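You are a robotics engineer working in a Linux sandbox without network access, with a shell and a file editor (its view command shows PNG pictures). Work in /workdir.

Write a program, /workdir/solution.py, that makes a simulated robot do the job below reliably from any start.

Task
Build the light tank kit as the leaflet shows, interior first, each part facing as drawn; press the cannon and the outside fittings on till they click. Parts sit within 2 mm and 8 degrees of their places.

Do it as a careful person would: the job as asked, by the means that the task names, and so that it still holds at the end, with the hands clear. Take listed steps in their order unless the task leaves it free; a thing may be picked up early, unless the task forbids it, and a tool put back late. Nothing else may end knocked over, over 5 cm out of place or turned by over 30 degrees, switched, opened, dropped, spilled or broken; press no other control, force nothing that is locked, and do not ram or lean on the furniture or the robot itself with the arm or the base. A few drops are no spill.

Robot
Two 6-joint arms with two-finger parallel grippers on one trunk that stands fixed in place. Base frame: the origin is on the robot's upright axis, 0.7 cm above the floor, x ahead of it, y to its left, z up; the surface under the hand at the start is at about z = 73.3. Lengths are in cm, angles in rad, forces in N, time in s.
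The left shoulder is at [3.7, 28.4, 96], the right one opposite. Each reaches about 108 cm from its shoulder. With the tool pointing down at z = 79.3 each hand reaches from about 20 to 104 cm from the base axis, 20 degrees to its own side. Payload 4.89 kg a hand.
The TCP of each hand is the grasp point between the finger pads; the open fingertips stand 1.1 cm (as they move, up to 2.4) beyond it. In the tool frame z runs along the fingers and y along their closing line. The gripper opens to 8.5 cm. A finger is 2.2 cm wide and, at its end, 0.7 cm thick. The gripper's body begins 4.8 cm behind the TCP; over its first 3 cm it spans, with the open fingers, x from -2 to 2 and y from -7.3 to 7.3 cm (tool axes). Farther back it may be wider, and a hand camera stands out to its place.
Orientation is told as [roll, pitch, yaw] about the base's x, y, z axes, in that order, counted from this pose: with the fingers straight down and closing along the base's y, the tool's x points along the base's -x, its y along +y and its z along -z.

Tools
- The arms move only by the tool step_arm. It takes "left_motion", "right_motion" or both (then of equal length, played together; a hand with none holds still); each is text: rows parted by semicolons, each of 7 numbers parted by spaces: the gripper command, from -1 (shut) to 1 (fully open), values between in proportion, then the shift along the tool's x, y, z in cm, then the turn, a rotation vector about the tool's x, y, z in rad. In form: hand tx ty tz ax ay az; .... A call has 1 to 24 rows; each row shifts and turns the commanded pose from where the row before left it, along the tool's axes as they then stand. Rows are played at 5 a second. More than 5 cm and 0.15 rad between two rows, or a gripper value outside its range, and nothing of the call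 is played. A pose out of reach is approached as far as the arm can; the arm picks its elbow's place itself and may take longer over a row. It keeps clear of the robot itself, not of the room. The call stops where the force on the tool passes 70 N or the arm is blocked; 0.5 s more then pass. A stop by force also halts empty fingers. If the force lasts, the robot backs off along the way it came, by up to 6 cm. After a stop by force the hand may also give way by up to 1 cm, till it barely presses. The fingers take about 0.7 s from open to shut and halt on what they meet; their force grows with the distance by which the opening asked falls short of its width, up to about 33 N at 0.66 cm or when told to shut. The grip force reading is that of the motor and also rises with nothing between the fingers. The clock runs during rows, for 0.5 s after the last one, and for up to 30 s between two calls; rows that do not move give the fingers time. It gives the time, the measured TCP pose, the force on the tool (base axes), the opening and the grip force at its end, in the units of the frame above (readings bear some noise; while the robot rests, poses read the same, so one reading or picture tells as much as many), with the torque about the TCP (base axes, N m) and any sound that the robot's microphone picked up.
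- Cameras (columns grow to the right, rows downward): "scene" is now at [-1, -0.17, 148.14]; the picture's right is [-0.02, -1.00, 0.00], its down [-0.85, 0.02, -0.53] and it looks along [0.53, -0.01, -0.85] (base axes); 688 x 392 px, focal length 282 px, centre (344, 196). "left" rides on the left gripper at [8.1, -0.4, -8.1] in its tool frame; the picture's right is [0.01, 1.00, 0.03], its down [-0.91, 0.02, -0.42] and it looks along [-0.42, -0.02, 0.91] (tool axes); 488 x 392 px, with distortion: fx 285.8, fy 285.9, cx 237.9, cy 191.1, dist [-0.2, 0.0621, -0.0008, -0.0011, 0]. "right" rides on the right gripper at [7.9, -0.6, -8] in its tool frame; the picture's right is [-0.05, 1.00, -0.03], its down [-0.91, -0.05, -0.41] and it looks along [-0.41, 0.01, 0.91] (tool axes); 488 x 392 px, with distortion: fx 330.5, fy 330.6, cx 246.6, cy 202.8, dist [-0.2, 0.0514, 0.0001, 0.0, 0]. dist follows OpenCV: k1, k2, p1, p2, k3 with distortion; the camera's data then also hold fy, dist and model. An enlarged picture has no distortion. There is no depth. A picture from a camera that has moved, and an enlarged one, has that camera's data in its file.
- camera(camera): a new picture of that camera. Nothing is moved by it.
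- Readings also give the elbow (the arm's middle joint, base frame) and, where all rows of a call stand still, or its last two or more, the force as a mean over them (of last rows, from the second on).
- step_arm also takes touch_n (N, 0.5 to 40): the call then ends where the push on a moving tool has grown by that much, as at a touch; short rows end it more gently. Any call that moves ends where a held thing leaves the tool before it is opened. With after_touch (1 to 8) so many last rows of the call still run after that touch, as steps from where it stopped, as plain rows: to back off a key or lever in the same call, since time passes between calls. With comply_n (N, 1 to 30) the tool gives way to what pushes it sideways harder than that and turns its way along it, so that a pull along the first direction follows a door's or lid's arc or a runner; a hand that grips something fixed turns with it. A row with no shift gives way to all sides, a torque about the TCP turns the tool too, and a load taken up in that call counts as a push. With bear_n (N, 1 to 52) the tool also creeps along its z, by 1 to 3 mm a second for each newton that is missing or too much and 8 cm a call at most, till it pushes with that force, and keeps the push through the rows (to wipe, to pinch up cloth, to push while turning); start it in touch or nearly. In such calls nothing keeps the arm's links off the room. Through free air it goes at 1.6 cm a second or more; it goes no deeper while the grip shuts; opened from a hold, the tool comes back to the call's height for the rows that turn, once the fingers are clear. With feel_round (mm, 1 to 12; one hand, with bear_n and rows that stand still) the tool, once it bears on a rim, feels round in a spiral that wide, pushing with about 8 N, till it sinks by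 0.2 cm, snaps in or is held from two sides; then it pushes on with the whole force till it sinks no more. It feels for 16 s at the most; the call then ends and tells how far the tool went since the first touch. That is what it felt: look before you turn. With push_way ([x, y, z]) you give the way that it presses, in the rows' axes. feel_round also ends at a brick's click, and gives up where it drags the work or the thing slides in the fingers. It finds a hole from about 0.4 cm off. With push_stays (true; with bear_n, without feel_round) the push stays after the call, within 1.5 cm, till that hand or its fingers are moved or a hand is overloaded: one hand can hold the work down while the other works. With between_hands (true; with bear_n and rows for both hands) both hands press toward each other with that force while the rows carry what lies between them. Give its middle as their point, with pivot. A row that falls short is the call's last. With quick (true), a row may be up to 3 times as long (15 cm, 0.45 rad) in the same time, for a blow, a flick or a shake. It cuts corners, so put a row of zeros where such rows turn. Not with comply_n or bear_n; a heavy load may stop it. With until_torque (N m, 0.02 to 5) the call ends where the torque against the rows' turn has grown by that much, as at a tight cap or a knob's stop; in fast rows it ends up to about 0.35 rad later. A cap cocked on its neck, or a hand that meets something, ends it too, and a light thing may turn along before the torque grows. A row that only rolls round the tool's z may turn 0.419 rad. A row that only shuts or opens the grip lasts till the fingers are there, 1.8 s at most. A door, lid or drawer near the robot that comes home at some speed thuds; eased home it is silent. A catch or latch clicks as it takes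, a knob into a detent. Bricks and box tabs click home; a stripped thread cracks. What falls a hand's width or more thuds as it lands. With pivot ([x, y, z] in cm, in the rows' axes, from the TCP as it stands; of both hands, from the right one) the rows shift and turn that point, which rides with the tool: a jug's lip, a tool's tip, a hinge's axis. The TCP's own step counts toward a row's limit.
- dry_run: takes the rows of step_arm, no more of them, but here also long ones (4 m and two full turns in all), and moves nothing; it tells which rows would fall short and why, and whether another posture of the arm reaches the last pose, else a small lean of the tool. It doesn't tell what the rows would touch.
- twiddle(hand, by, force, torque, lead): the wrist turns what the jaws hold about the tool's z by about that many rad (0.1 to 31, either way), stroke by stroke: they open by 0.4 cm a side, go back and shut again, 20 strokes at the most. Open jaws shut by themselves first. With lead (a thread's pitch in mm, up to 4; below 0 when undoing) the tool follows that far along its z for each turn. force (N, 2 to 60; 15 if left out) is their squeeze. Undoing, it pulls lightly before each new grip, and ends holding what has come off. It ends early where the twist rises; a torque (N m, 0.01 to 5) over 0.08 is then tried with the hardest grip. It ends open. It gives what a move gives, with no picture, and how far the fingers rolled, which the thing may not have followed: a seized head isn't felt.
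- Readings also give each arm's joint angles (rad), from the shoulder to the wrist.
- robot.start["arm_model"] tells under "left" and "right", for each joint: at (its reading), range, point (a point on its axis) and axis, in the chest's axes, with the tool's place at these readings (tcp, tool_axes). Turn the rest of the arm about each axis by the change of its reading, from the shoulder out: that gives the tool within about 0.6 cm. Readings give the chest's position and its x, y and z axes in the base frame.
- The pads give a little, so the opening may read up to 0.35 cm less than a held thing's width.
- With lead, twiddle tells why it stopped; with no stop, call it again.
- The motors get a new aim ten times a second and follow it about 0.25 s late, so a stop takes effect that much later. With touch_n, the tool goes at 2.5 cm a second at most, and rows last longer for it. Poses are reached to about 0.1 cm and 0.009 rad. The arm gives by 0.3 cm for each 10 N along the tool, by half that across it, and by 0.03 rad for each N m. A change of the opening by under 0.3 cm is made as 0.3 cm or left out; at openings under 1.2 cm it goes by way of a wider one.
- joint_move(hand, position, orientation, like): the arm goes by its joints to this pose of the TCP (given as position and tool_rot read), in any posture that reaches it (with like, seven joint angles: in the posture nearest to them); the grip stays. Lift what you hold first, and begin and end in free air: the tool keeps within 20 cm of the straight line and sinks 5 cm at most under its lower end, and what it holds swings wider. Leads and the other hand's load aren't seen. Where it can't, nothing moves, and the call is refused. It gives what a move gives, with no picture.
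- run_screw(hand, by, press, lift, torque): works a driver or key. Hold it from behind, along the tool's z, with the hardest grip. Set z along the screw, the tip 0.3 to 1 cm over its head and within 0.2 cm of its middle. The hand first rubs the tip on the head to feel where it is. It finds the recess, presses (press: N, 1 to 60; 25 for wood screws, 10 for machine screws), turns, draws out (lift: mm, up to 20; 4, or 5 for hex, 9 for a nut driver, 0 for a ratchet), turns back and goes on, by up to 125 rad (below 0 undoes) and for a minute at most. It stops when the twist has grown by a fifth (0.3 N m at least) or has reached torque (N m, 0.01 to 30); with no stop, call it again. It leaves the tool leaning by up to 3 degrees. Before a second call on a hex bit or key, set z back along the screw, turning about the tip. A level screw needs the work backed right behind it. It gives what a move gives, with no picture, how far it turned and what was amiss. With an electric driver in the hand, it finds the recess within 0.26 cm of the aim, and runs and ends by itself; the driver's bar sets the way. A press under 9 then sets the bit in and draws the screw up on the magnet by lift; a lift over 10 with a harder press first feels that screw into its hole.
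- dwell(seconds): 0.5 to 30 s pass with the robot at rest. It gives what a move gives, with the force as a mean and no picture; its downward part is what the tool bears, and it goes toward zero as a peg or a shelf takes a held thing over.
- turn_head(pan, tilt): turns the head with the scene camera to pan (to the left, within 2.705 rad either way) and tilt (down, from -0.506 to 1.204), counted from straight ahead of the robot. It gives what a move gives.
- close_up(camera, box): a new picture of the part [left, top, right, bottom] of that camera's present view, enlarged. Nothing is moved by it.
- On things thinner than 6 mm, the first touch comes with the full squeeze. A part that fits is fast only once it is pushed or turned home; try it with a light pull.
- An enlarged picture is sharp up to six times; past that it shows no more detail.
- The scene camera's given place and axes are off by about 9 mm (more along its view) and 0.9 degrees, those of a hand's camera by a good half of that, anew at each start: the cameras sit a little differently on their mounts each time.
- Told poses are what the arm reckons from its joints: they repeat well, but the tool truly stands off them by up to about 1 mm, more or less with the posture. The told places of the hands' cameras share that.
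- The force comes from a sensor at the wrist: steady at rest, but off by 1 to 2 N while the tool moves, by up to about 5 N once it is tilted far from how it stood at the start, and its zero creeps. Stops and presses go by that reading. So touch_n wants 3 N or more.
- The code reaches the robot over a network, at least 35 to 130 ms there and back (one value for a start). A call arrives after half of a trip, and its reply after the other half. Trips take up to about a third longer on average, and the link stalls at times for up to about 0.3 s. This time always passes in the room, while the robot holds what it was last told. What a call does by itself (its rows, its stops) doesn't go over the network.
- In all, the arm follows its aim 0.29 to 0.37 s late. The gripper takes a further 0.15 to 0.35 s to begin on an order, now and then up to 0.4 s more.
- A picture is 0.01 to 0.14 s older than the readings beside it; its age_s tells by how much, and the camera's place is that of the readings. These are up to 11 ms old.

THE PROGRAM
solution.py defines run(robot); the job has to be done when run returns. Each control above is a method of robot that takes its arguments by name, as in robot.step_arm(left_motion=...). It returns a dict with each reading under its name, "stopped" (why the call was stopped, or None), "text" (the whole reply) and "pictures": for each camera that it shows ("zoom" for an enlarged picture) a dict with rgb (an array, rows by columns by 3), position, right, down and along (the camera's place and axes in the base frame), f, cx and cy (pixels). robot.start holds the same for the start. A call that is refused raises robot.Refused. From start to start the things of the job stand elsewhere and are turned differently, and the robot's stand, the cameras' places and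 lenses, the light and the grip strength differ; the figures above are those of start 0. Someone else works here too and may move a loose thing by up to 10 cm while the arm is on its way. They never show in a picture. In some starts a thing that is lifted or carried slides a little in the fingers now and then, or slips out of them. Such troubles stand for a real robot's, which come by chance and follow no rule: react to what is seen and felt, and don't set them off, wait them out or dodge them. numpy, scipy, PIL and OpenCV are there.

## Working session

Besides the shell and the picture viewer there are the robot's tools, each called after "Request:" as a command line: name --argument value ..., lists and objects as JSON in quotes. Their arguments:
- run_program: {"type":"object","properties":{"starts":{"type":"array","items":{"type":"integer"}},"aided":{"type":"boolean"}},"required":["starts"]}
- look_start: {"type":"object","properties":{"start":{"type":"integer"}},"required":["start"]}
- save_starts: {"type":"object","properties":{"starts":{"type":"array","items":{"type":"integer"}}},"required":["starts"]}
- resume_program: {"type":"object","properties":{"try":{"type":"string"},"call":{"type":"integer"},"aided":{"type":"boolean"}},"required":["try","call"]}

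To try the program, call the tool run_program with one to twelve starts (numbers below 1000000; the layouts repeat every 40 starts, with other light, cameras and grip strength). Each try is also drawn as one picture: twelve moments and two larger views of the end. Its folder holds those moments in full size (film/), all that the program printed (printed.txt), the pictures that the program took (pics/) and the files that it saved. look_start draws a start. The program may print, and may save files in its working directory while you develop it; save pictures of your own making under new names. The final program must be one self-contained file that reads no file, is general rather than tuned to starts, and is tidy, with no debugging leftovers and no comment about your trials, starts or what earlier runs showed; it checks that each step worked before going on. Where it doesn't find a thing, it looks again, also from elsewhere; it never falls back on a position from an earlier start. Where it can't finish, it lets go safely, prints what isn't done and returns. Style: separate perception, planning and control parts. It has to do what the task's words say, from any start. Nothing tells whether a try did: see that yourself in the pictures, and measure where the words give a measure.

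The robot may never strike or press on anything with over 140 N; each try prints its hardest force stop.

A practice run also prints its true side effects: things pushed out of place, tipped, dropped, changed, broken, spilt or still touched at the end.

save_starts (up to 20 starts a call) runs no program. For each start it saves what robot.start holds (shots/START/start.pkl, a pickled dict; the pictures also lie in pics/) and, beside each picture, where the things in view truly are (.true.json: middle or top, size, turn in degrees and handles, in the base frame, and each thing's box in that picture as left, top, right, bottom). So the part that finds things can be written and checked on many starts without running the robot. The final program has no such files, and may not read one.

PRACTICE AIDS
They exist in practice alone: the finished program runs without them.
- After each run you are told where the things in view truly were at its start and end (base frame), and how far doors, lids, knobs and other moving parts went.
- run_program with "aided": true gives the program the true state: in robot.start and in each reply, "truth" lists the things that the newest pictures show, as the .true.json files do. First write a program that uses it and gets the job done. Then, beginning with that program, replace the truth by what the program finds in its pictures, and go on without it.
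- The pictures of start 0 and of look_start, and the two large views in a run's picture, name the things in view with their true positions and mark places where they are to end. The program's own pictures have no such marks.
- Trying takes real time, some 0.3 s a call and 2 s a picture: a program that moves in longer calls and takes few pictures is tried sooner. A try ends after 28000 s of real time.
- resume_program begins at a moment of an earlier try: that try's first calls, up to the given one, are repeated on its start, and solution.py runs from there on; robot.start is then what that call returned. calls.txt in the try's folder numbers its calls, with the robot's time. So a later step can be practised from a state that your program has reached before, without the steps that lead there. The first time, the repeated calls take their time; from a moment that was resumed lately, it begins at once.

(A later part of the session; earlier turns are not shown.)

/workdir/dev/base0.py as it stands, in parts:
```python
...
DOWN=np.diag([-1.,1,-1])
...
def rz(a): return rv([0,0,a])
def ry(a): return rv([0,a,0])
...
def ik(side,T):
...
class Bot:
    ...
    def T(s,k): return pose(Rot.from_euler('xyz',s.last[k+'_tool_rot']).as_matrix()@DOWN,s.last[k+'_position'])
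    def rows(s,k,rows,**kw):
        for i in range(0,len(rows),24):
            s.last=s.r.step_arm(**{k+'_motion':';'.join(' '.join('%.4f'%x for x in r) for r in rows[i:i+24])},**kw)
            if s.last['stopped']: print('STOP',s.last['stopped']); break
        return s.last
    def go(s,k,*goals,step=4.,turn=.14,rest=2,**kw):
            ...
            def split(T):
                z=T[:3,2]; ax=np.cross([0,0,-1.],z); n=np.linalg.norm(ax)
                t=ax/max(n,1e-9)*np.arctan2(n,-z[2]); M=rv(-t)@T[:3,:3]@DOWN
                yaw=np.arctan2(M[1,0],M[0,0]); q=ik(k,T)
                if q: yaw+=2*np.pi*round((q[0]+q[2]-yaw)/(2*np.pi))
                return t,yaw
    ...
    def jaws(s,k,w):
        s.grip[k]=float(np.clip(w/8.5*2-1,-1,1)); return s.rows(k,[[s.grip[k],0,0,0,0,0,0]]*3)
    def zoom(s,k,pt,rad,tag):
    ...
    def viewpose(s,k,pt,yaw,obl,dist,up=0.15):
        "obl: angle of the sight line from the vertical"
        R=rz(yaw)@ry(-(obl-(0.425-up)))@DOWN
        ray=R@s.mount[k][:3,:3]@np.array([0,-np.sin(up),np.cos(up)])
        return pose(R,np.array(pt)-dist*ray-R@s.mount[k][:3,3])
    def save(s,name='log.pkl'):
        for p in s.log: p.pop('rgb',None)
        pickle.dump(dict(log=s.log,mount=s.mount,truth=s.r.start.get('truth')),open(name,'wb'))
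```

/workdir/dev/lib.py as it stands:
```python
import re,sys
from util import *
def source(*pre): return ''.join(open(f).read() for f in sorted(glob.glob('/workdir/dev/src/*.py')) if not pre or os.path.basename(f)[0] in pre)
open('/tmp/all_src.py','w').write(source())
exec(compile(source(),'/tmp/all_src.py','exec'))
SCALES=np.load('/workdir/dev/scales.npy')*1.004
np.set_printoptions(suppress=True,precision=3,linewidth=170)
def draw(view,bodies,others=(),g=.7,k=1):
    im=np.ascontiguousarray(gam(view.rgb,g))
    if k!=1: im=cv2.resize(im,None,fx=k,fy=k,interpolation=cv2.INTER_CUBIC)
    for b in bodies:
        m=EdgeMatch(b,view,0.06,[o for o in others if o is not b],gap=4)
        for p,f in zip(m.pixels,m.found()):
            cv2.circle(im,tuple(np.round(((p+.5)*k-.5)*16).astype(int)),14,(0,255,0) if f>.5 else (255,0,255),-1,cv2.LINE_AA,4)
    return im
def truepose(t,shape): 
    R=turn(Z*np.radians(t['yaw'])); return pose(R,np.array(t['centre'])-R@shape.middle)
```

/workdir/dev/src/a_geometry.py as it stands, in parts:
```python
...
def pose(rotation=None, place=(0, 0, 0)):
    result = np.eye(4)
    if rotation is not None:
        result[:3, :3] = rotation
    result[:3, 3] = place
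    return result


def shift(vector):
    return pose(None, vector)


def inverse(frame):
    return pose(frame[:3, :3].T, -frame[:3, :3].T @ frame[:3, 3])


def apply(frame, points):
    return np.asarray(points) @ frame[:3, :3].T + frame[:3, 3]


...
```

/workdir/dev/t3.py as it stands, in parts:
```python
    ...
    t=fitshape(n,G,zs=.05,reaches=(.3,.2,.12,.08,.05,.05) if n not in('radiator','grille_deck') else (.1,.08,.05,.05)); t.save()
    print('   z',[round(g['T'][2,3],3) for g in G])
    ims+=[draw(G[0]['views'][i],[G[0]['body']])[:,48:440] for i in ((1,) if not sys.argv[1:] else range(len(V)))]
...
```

View /workdir/dev/v/a.png

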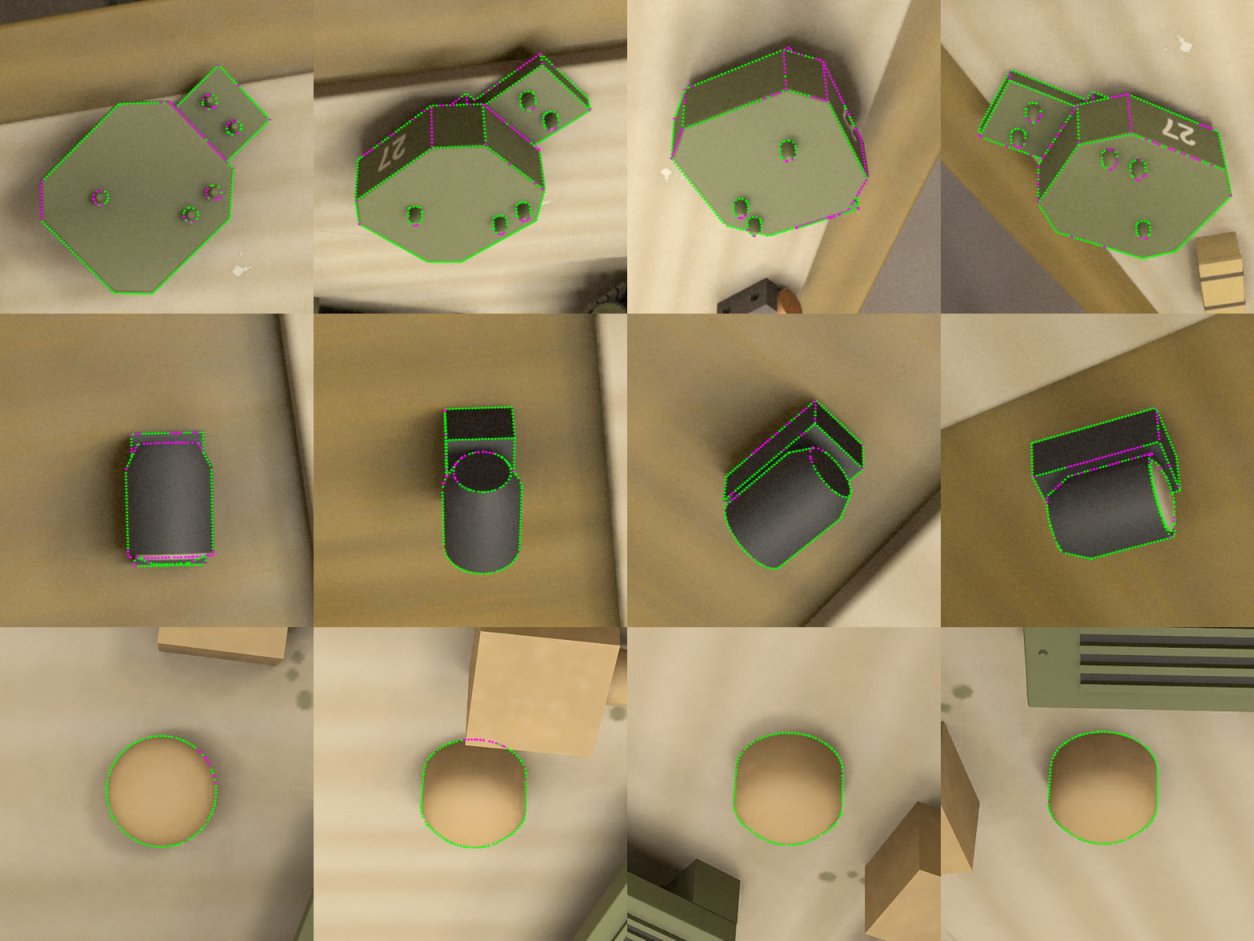

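```bash
cd /workdir/dev
cat >> t3.py <<'E'
E
python3 - <<'E'
s=open('t3.py').read()
s=s.replace("ims=[]\n","ims=[];PO={}\n").replace("    print('   z'","    PO[n]=[g['T'] for g in G]\n    print('   z'")+"pickle.dump(PO,open('poses0.pkl','wb'))\n"
open('t3.py','w').write(s)
E
python3 t3.py >/dev/null
cat > exp1.py <<'E'
def tip(w): return 1.1+np.sqrt(5.75**2-(3.7-(8.5-w)/2)**2)-4.4
def run(robot):
    np.set_printoptions(suppress=True,precision=3,linewidth=170)
    b=Bot(robot); s=1.051
    home={'left':pose(DOWN,[40,30,110]),'right':pose(DOWN,[40,-30,110])}
    for k in home: b.go(k,home[k])
    # name, seat, closing axis, width, tip z
    PL=[('gearbox',(8.7,0,1.65),Y,3.4,1.8),('seat',(5.5,0,1.65),Y,2.6,.7),('shell_bin',(1.5,0,1.65),Y,3.2,1.2),('engine',(-3.7,0,1.65),Y,3.4,1.6),('radiator',(-7.3,0,1.65),Y,3.6,2.),('fuel_cell',(-9.3,0,1.65),Y,3.6,2.),
        ('nose_deck',(8.3,0,4.4),X,5.8,.5),('turret_deck',(2.4,0,4.4),X,5.8,1.4),('grille_deck',(-3.2,0,4.4),X,5.2,1.4),('exhaust_deck',(-8.55,0,4.4),X,5.3,.9),
        ('turret',(2.4-.4,0,6.2),Y,5.6,1.2),('cannon',(2+4.24,0,6.8),Y,2.6,.5),('cupola',(2-.95,.92,8.9),Y,2.7,.3),('searchlight',(2+1.4,-1.68,8.9),Y,1.4,.3),('hatch',(8.8,2.9,6.2),X,2.1,.25),('crate',(2.4,5.8,4.4),X,4.4,.4)]
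    def say(t,k,r,ref=None):
        extra=[l for l in r['text'].split('\n') if not l.startswith(('left_','right_','chest','head','clock','left joints','right joints'))]
        print(' ',t,np.array(r[k+'_position'])-(0 if ref is None else ref[:3,3]),r[k+'_contact_force'],r[k+'_wrist_torque'],r[k+'_opening'],r[k+'_grasp_force'],extra)
    for n,seat,ax,w,tz in PL:
        P=np.array(PO[n][0]); k='left' if P[1,3]>0 else 'right'; o='right' if k=='left' else 'left'; w*=s
        goal=np.array(HT)@shift(np.array(seat)*s); best=None
        for sg in (1,-1):
            G=pose(np.c_[np.cross(sg*ax,-Z),sg*ax,-Z],[0,0,tz*s+tip(w)])
            c=max(abs(ik(k,P@G)[2]),abs(ik(k,goal@G)[2])+.5)
            if best is None or c<best[0]: best=c,G
        G=best[1]; print(n,k); up=lambda T,h: shift([0,0,h])@T
        b.grip[k]=(w+.9)/4.25-1
        b.go(k,up(P@G,14),up(P@G,4)); b.zoom(k,P[:3,3]+[0,0,1],max(w,3),n+':pre')
        say('down',k,b.go(k,P@G,step=1,touch_n=8),P@G)
        say('shut',k,b.jaws(k,0),P@G)
        say('lift',k,b.go(k,up(P@G,2),up(P@G,14),step=2),P@G)
        if n in('turret','seat','cannon','nose_deck','searchlight','cupola','turret_deck'):
            sg=1 if k=='left' else -1
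            A=pose(rz(-sg*1.2)@ry(-1.05)@DOWN,[48,sg*6,108]); b.go(k,up(P@G,25),A); c=apply(b.T(k)@inverse(G),[0,0,0])
            b.go(o,b.viewpose(o,c,sg*1.2,1.55,26,up=-.05)); b.zoom(o,c,max(w,2.5),n+':under'); b.go(o,home[o]); b.go(k,up(goal@G,25))
        b.go(k,up(goal@G,10),up(goal@G,1.5)); say('hover',k,b.go(k,up(goal@G,1.0)),goal@G)
        b.zoom(k,apply(b.T(k)@inverse(G),[0,0,1.2]),max(w,2.5),n+':hover')
        say('touch',k,b.go(k,up(goal@G,-.3),step=.15,touch_n=6,rest=0),goal@G)
        if n in('cannon','cupola','searchlight','hatch','crate','turret'):
            for f in (15,30,45): say('bear%d'%f,k,b.rows(k,[[-1,0,0,0,0,0,0]]*5,bear_n=f),goal@G)
        say('open',k,b.jaws(k,w+.6),goal@G)
        b.go(k,up(goal@G,10)); b.zoom(k,goal[:3,3]+[0,0,1],max(w,3)+1,n+':done')
        print('  ',[t for t in b.r.camera(camera='scene')['truth'] if n.replace('_',' ') in t['name'] or 'hull' in t['name']],goal[:3,3]); b.log.append(dict(tag='scene'))
        b.go(k,home[k])
    b.save()
E
python3 - <<'E'
from lib import *
E,HT,s=pickle.load(open('cal0.pkl','rb')); PO=pickle.load(open('poses0.pkl','rb'))
open('../solution.py','w').write(open('base0.py').read()+source('a')+f"HT={HT.tolist()}\nPO={ {k:[x.tolist() for x in v] for k,v in PO.items()} }\n"+open('exp1.py').read())
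E
```

```text
(no output)
```

Request:
run_program --starts '[0]' --aided true

```text
start 0: the program ran to its end; ended at 596 s after 287 calls; force stops 0; side effects: none; picture: runs/006_start0/film.png
truly, at the start (base frame, cm): tank lower hull middle [49.2, -0.6, 76.8], turned -86.0 degrees; model gearbox middle [50.2, 32.8, 75.9], turned -84.0 degrees; model seat middle [30.0, 13.0, 76.1], turned -64.0 degrees; shell bin middle [59.2, -27.7, 76.0], turned -26.0 degrees; model engine middle [57.5, -17.7, 76.0], turned 92.0 degrees; model radiator middle [51.7, 37.8, 76.0], turned 35.0 degrees; model fuel cell middle [34.3, 2.2, 75.9], turned 118.0 degrees; tank nose deck middle [39.3, 35.1, 75.4], turned -107.0 degrees; tank turret deck middle [48.4, -23.5, 75.4], turned 162.0 degrees; tank grille deck middle [43.6, 24.1, 75.1], turned -109.0 degrees; tank exhaust deck middle [42.9, -33.9, 75.5], turned 167.0 degrees; tank turret middle [33.3, -18.0, 75.9], turned 131.0 degrees; model cannon middle [34.5, 24.3, 75.1], turned 84.0 degrees; tank cupola middle [69.3, 34.2, 74.1], turned -116.0 degrees; model searchlight middle [50.6, -40.0, 74.4], turned -2.0 degrees; round tank hatch middle [38.2, 19.3, 74.8], turned 12.0 degrees
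truly, at the end (base frame, cm): tank lower hull middle [48.3, -0.6, 76.8], turned -87.0 degrees; model gearbox middle [48.7, -9.4, 77.6], turned -87.0 degrees; model seat middle [48.5, -6.1, 77.8], turned -88.0 degrees; shell bin middle [48.3, -1.9, 77.7], turned -87.0 degrees; model engine middle [48.0, 3.6, 77.7], turned -87.0 degrees; model radiator middle [47.9, 7.3, 77.7], turned -88.0 degrees; model fuel cell middle [47.8, 9.4, 77.6], turned -87.0 degrees; tank nose deck middle [48.6, -9.0, 80.0], turned -88.0 degrees; tank turret deck middle [48.6, -2.5, 81.1], turned -93.0 degrees; tank grille deck middle [48.1, 3.0, 79.7], turned -87.0 degrees; tank exhaust deck middle [47.8, 8.6, 80.1], turned -87.0 degrees; tank turret middle [60.0, -4.9, 75.9], turned -93.0 degrees; model cannon middle [49.9, -10.6, 81.6], turned -136.0 degrees; tank cupola middle [39.4, 2.1, 75.0], turned -110.0 degrees; model searchlight middle [57.1, -8.6, 75.3], turned -155.0 degrees; round tank hatch middle [51.6, -10.9, 81.3], turned -81.0 degrees
  shut [-0.003  0.077  0.025] [0.8, 0.7, 0.9] [-0.08, 0.1, 0.02] 2.2 33.0 []
  lift [-0.093  0.017 13.955] [0.3, -1.0, -0.3] [0.14, 0.03, 0.01] 2.2 33.1 []
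  hover [ 0.026 -0.04   1.629] [0.1, -0.7, 15.1] [0.25, 0.1, 0.04] 2.2 32.9 []
STOP stopped in row 4 (left hand): the force on the tool changed by as much as was asked; the commanded pose now lies on the row's line, as far along as the tool got
  touch [ 0.076 -0.08   1.659] [-0.2, -1.0, 2.5] [0.16, 0.0, 0.01] 2.2 33.0 ["stopped in row 4 (left hand): the force on the tool changed by as much as was asked; the commanded pose now lies on the row's line, as far along as the tool got"]
  bear15 [ 0.066 -0.07   1.639] [0.0, -1.1, 14.9] [0.38, 0.07, 0.03] 2.2 33.3 []
  bear30 [ 0.126 -0.09   1.609] [-0.6, -0.3, 29.0] [0.63, 0.14, 0.02] 2.2 33.2 []
  bear45 [ 0.166 -0.34   1.559] [-3.1, -4.8, 44.7] [0.71, 0.21, 0.09] 2.2 32.8 []
  open [ 0.216 -0.35   1.649] [0.2, -1.2, -0.4] [0.17, 0.04, 0.0] 2.81 0.0 []
   [{'name': 'tank lower hull', 'centre': [49.4, -0.6, 76.8], 'size': [25.4, 14.3, 5.2], 'yaw': -86.0, 'tilt': 0, 'foot_top_z': [74.2, 79.4]}, {'name': 'round tank hatch', 'centre': [52.8, -10.2, 81.7], 'size': [2.2, 2.2, 1.4], 'yaw': -80.0, 'tilt': 22, 'foot_top_z': [80.5, 82.8]}] [52.842 -9.351 80.615]
crate left
  down [-0.021 -0.037  0.052] [0.3, -0.9, -0.2] [0.13, 0.04, 0.02] 5.59 0.1 []
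  shut [-0.021 -0.037  0.072] [0.4, -1.2, -0.2] [0.18, 0.04, 0.02] 4.67 32.4 []
  lift [-0.041 -0.027 13.962] [0.6, -0.3, -1.2] [0.07, 0.09, 0.01] 4.67 32.2 []
  hover [ 0.03  -0.014  1.49 ] [-1.6, 1.6, 11.4] [0.14, 0.16, 0.0] 4.67 32.6 []
STOP stopped in row 4 (left hand): the force on the tool changed by as much as was asked; the commanded pose now lies on the row's line, as far along as the tool got
  touch [ 0.1   -0.024  1.47 ] [0.9, 0.0, 1.5] [-0.02, 0.11, 0.01] 4.67 32.7 ["stopped in row 4 (left hand): the force on the tool changed by as much as was asked; the commanded pose now lies on the row's line, as far along as the tool got"]
  bear15 [ 0.06  -0.034  1.43 ] [0.2, 2.0, 14.6] [-0.32, 0.23, -0.01] 4.67 32.6 []
  bear30 [ 0.24  -0.124  1.41 ] [-0.3, 4.1, 28.9] [-0.68, 0.33, -0.19] 4.67 32.2 []
  bear45 [ 0.3   -0.094  0.04 ] [2.1, 2.8, 28.8] [0.22, 0.17, 0.01] 4.67 32.3 []
  open [ 0.3   -0.094  0.04 ] [1.2, -0.8, 0.4] [0.12, 0.15, 0.0] 5.28 0.0 []
   [{'name': 'tank lower hull', 'centre': [48.3, -0.6, 76.8], 'size': [25.4, 14.3, 5.2], 'yaw': -87.0, 'tilt': 0, 'foot_top_z': [74.2, 79.4]}] [55.458 -2.447 78.717]
```

```bash
cd /workdir; grep -v -e '^  down' -e '^  hover' -e '^  open' -e '^  shut' runs/006_start0/printed.txt | sed -e "s/'size': \[[^]]*\], //g; s/, 'box': \[[^]]*\]//g; s/'name': //g; s/'centre': //g; s/{'tank lower hull', \[49.2, -0.6, 76.8\], 'yaw': -86.0, 'tilt': 0, 'foot_top_z': \[74.2, 79.4\]}, //; s/the commanded pose is now the measured one//" | cut -c1-260
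```

```text
gearbox left
  lift [-0.068 -0.006 14.007] [0.4, -0.2, -1.3] [0.03, 0.05, -0.02] 3.57 32.1 []
STOP stopped in row 9 (left hand): the force on the tool changed by as much as was asked; the commanded pose now lies on the row's line, as far along as the tool got
  touch [-0.024 -0.001  0.028] [-0.1, -0.7, 0.9] [0.05, 0.0, 0.01] 3.57 32.3 ["stopped in row 9 (left hand): the force on the tool changed by as much as was asked; the commanded pose now lies on the row's line, as far along as the tool got"]
   [{'model gearbox', [49.8, -9.4, 77.6], 'yaw': -86.0, 'tilt': 0, 'foot_top_z': [75.8, 79.4]}] [49.791 -9.442 75.835]
seat left
  lift [ 0.057  0.003 13.985] [0.7, -0.2, -0.6] [0.03, 0.1, -0.02] 2.74 32.7 []
STOP stopped in row 9 (left hand): the force on the tool changed by as much as was asked; the commanded pose now lies on the row's line, as far along as the tool got
  touch [ 0.039 -0.006  0.05 ] [0.0, -0.3, 1.9] [0.01, -0.01, 0.0] 2.74 32.7 ["stopped in row 9 (left hand): the force on the tool changed by as much as was asked; the commanded pose now lies on the row's line, as far along as the tool got"]
   [{'model seat', [49.6, -6.1, 77.8], 'yaw': -86.0, 'tilt': 0, 'foot_top_z': [75.8, 79.7]}] [49.579 -6.086 75.833]
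shell_bin right
  lift [-0.086 -0.012 13.983] [0.4, -0.4, -0.2] [0.05, 0.06, -0.02] 3.34 32.7 []
STOP stopped in row 9 (right hand): the force on the tool changed by as much as was asked; the commanded pose now lies on the row's line, as far along as the tool got
  touch [ 0.005 -0.012  0.041] [0.3, -0.4, 0.3] [0.01, 0.01, 0.0] 3.34 33.2 ["stopped in row 9 (right hand): the force on the tool changed by as much as was asked; the commanded pose now lies on the row's line, as far along as the tool got"]
   [{'shell bin', [49.3, -1.9, 77.7], 'yaw': -86.0, 'tilt': 0, 'foot_top_z': [75.8, 79.6]}] [49.313 -1.89  75.83 ]
engine right
  lift [ 0.078  0.041 13.916] [-0.2, 0.1, -0.5] [-0.02, -0.02, -0.02] 3.57 32.5 []
STOP stopped in row 9 (right hand): the force on the tool changed by as much as was asked; the commanded pose now lies on the row's line, as far along as the tool got
  touch [0.009 0.013 0.237] [0.5, 0.3, 1.5] [-0.05, 0.06, 0.0] 3.57 32.2 ["stopped in row 9 (right hand): the force on the tool changed by as much as was asked; the commanded pose now lies on the row's line, as far along as the tool got"]
   [{'model engine', [49.0, 3.6, 77.7], 'yaw': -86.0, 'tilt': 0, 'foot_top_z': [75.8, 79.5]}] [48.968  3.564 75.826]
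radiator left
  lift [-0.074 -0.01  13.976] [0.3, 0.0, 0.2] [0.0, 0.03, 0.01] 3.76 32.9 []
STOP stopped in row 9 (left hand): the force on the tool changed by as much as was asked; the commanded pose now lies on the row's line, as far along as the tool got
  touch [-0.032  0.047  0.103] [0.7, -0.2, 0.6] [0.04, 0.02, 0.0] 3.76 33.1 ["stopped in row 9 (left hand): the force on the tool changed by as much as was asked; the commanded pose now lies on the row's line, as far along as the tool got"]
   [{'model radiator', [48.7, 7.3, 77.7], 'yaw': -87.0, 'tilt': 0, 'foot_top_z': [75.8, 79.5]}] [48.729  7.34  75.823]
fuel_cell left
  lift [ 0.02   0.007 13.981] [0.5, 0.5, -1.2] [-0.08, 0.06, 0.0] 3.76 32.9 []
STOP stopped in row 6 (left hand): the force on the tool changed by as much as was asked; the commanded pose now lies on the row's line, as far along as the tool got
  touch [ 0.041 -0.021  0.465] [0.0, 0.2, 0.7] [-0.02, 0.08, 0.02] 3.76 32.7 ["stopped in row 6 (left hand): the force on the tool changed by as much as was asked; the commanded pose now lies on the row's line, as far along as the tool got"]
   [{'model fuel cell', [48.5, 9.4, 77.6], 'yaw': -86.0, 'tilt': 0, 'foot_top_z': [75.8, 79.4]}] [48.597  9.438 75.822]
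nose_deck left
  lift [-0.051 -0.033 13.993] [0.7, -0.3, -1.3] [0.05, 0.09, 0.0] 6.08 32.9 []
STOP stopped in row 8 (left hand): the force on the tool changed by as much as was asked; the commanded pose now lies on the row's line, as far along as the tool got
  touch [-0.028 -0.011  0.38 ] [0.3, -0.6, 1.4] [0.1, 0.02, 0.01] 6.08 32.9 ["stopped in row 8 (left hand): the force on the tool changed by as much as was asked; the commanded pose now lies on the row's line, as far along as the tool got"]
   [{'tank nose deck', [49.7, -9.0, 80.0], 'yaw': -86.0, 'tilt': 0, 'foot_top_z': [78.8, 81.3]}] [49.766 -9.021 78.725]
turret_deck right
  lift [ 0.003  0.01  13.977] [0.3, 0.6, -0.5] [-0.08, 0.05, -0.01] 6.08 32.3 []
STOP stopped in row 7 (right hand): the force on the tool changed by as much as was asked; the commanded pose now lies on the row's line, as far along as the tool got
  touch [0.003 0.03  0.459] [0.3, 0.7, 2.3] [-0.16, -0.04, -0.03] 6.08 32.2 ["stopped in row 7 (right hand): the force on the tool changed by as much as was asked; the commanded pose now lies on the row's line, as far along as the tool got"]
   [{'tank turret deck', [49.3, -2.8, 80.0], 'yaw': -86.0, 'tilt': 0, 'foot_top_z': [78.8, 81.3]}] [49.375 -2.832 78.721]
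grille_deck left
  lift [-0.044 -0.028 14.085] [0.1, -0.7, -0.4] [0.1, 0.01, 0.01] 5.43 32.4 []
STOP stopped in row 7 (left hand): the force on the tool changed by as much as was asked; the commanded pose now lies on the row's line, as far along as the tool got
  touch [0.065 0.026 0.462] [0.0, -0.4, 0.5] [0.03, 0.0, 0.02] 5.43 32.8 ["stopped in row 7 (left hand): the force on the tool changed by as much as was asked; the commanded pose now lies on the row's line, as far along as the tool got"]
   [{'tank grille deck', [49.0, 3.1, 79.7], 'yaw': -86.0, 'tilt': 0, 'foot_top_z': [78.8, 80.7]}] [49.003  3.042 78.717]
exhaust_deck right
  lift [ 0.055  0.013 13.969] [-0.1, 0.3, -0.8] [-0.06, -0.01, -0.02] 5.55 32.6 []
STOP stopped in row 4 (right hand): the force on the tool changed by as much as was asked; the commanded pose now lies on the row's line, as far along as the tool got
  touch [0.04  0.045 0.994] [0.1, 0.3, 1.3] [-0.06, -0.01, 0.0] 5.55 32.6 ["stopped in row 4 (right hand): the force on the tool changed by as much as was asked; the commanded pose now lies on the row's line, as far along as the tool got"]
   [{'tank exhaust deck', [48.6, 8.6, 80.1], 'yaw': -86.0, 'tilt': 0, 'foot_top_z': [78.8, 81.4]}] [48.648  8.653 78.713]
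turret right
  lift [-0.013 -0.035 13.94 ] [-0.1, 0.3, -1.1] [-0.05, -0.01, -0.02] 5.89 32.3 []
STOP stopped in row 6 (right hand): the force on the tool changed by as much as was asked; the commanded pose now lies on the row's line, as far along as the tool got
  touch [-0.021  0.029  0.698] [0.5, 0.7, 0.8] [-0.05, 0.05, 0.0] 5.89 32.6 ["stopped in row 6 (right hand): the force on the tool changed by as much as was asked; the commanded pose now lies on the row's line, as far along as the tool got"]
  bear15 [0.009 0.059 0.698] [-2.2, -1.0, 14.3] [-0.01, 0.07, 0.01] 5.89 32.7 []
  bear30 [0.019 0.069 0.688] [-3.5, -0.7, 30.4] [-0.22, 0.17, -0.01] 5.89 32.7 []
  bear45 [0.069 0.069 0.698] [-5.7, -2.9, 44.4] [-0.25, 0.28, -0.03] 5.89 32.8 []
   [{'tank turret deck', [49.3, -2.8, 80.0], 'yaw': -86.0, 'tilt': 0, 'foot_top_z': [78.8, 81.3]}, {'tank turret', [50.6, -3.5, 82.8], 'yaw': -86.0, 'tilt': 14, 'foot_top_z': [80.4, 85.2]}] [49.349 -2.411 80.612]
cannon left
  lift [-0.022  0.003 13.995] [1.1, -0.7, -1.0] [0.09, 0.15, 0.0] 2.74 32.8 []
STOP stopped in row 4 (left hand): the force on the tool changed by as much as was asked; the commanded pose now lies on the row's line, as far along as the tool got
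  touch [-0.103  0.166  0.227] [1.6, -1.9, 3.7] [0.14, 0.02, 0.0] 2.77 33.3 ["stopped in row 4 (left hand): the force on the tool changed by as much as was asked; the commanded pose now lies on the row's line, as far along as the tool got"]
  bear15 [-0.083  0.146  0.237] [0.3, -1.8, 14.1] [0.14, -0.15, -0.03] 2.77 33.2 []
  bear30 [-0.103  0.126  0.197] [-3.3, 0.3, 29.6] [0.33, -0.27, 0.02] 2.77 32.6 []
  bear45 [-0.093  0.106  0.167] [-7.2, 3.0, 45.0] [0.26, -0.39, 0.07] 2.77 33.0 []
   [{'model cannon', [50.2, -10.2, 82.2], 'yaw': -86.0, 'tilt': 0, 'foot_top_z': [81.3, 83.2]}] [49.631 -6.858 81.246]
cupola left
  lift [-0.035 -0.057 13.975] [0.6, -0.2, -0.5] [0.05, 0.08, 0.0] 2.85 32.8 []
STOP stopped in row 6 (left hand): the force on the tool changed by as much as was asked; the commanded pose now lies on the row's line, as far along as the tool got
  touch [-0.005  0.02   0.652] [0.8, -0.4, 0.4] [0.05, 0.1, 0.01] 2.85 32.8 ["stopped in row 6 (left hand): the force on the tool changed by as much as was asked; the commanded pose now lies on the row's line, as far along as the tool got"]
  bear15 [ 0.075 -0.02   0.402] [-1.4, 1.2, 12.7] [0.0, 0.15, -0.01] 2.85 33.4 []
  bear30 [ 0.085 -0.04   0.282] [-3.0, 3.3, 29.8] [0.18, 0.16, 0.0] 2.85 32.8 []
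  bear45 [ 0.125 -0.06   0.262] [-5.5, 3.1, 45.2] [0.23, 0.26, 0.0] 2.85 32.8 []
   [{'tank lower hull', [49.3, -0.6, 76.8], 'yaw': -86.0, 'tilt': 0, 'foot_top_z': [74.2, 79.4]}, {'tank cupola', [50.6, -1.3, 84.6], 'yaw': -86.0, 'tilt': 14, 'foot_top_z': [83.4, 85.9]}] [50.253 -1.352 83.449]
searchlight right
  lift [ 0.036  0.027 14.053] [0.5, 0.0, -0.6] [-0.01, 0.06, -0.04] 1.44 31.7 []
  touch [ 0.086 -0.003 -0.294] [-0.1, -0.2, 0.2] [0.04, -0.02, 0.0] 1.44 32.7 []
  bear15 [ 0.116  0.007 -2.014] [-0.2, 0.3, 1.9] [-0.02, 0.02, 0.0] 1.44 32.7 []
  bear30 [ 0.146  0.027 -2.964] [-6.1, -3.4, 29.3] [-0.09, -0.05, -0.01] 1.44 33.3 []
  bear45 [ 0.166  0.047 -3.004] [-9.3, -2.7, 43.5] [-0.38, 0.01, -0.02] 1.44 32.8 []
   [{'tank lower hull', [49.4, -0.6, 76.8], 'yaw': -86.0, 'tilt': 0, 'foot_top_z': [74.2, 79.4]}, {'model searchlight', [48.0, -4.0, 81.8], 'yaw': -85.0, 'tilt': 0, 'foot_top_z': [80.7, 82.9]}] [47.682 -3.989 83.452]
hatch left
  lift [-0.093  0.017 13.955] [0.3, -1.0, -0.3] [0.14, 0.03, 0.01] 2.2 33.1 []
STOP stopped in row 4 (left hand): the force on the tool changed by as much as was asked; the commanded pose now lies on the row's line, as far along as the tool got
  touch [ 0.076 -0.08   1.659] [-0.2, -1.0, 2.5] [0.16, 0.0, 0.01] 2.2 33.0 ["stopped in row 4 (left hand): the force on the tool changed by as much as was asked; the commanded pose now lies on the row's line, as far along as the tool got"]
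  bear15 [ 0.066 -0.07   1.639] [0.0, -1.1, 14.9] [0.38, 0.07, 0.03] 2.2 33.3 []
  bear30 [ 0.126 -0.09   1.609] [-0.6, -0.3, 29.0] [0.63, 0.14, 0.02] 2.2 33.2 []
  bear45 [ 0.166 -0.34   1.559] [-3.1, -4.8, 44.7] [0.71, 0.21, 0.09] 2.2 32.8 []
   [{'tank lower hull', [49.4, -0.6, 76.8], 'yaw': -86.0, 'tilt': 0, 'foot_top_z': [74.2, 79.4]}, {'round tank hatch', [52.8, -10.2, 81.7], 'yaw': -80.0, 'tilt': 22, 'foot_top_z': [80.5, 82.8]}] [52.842 -9.351 80.615]
crate left
  lift [-0.041 -0.027 13.962] [0.6, -0.3, -1.2] [0.07, 0.09, 0.01] 4.67 32.2 []
STOP stopped in row 4 (left hand): the force on the tool changed by as much as was asked; the commanded pose now lies on the row's line, as far along as the tool got
  touch [ 0.1   -0.024  1.47 ] [0.9, 0.0, 1.5] [-0.02, 0.11, 0.01] 4.67 32.7 ["stopped in row 4 (left hand): the force on the tool changed by as much as was asked; the commanded pose now lies on the row's line, as far along as the tool got"]
  bear15 [ 0.06  -0.034  1.43 ] [0.2, 2.0, 14.6] [-0.32, 0.23, -0.01] 4.67 32.6 []
  bear30 [ 0.24  -0.124  1.41 ] [-0.3, 4.1, 28.9] [-0.68, 0.33, -0.19] 4.67 32.2 []
  bear45 [ 0.3   -0.094  0.04 ] [2.1, 2.8, 28.8] [0.22, 0.17, 0.01] 4.67 32.3 []
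   [{'tank lower hull', [48.3, -0.6, 76.8], 'yaw': -87.0, 'tilt': 0, 'foot_top_z': [74.2, 79.4]}] [55.458 -2.447 78.717]
```

```bash
cd /workdir && ls . dev dev/src runs && wc -l dev/src/*.py dev/*.py
```

```text
.:
dev
pics
runs
shots
solution.py
start0

dev:
base0.py
cal0.pkl
exp1.py
fitshapes.py
lib.py
poses0.pkl
scales.npy
shapes.tmpl
shapes0.tmpl
src
t1.py
t2.py
t3.py
util.py
v

dev/src:
a_geometry.py
b_solids.py
c_shapes.py
d_fitting.py

runs:
003_start0
004_start0
005_start0
005_start1
005_start2
005_start27
005_start5
005_start8
006_start0
  235 dev/src/a_geometry.py
   37 dev/src/b_solids.py
  133 dev/src/c_shapes.py
  194 dev/src/d_fitting.py
   77 dev/base0.py
   40 dev/exp1.py
   51 dev/fitshapes.py
   17 dev/lib.py
   16 dev/t1.py
   13 dev/t2.py
   24 dev/t3.py
   29 dev/util.py
  866 total
```

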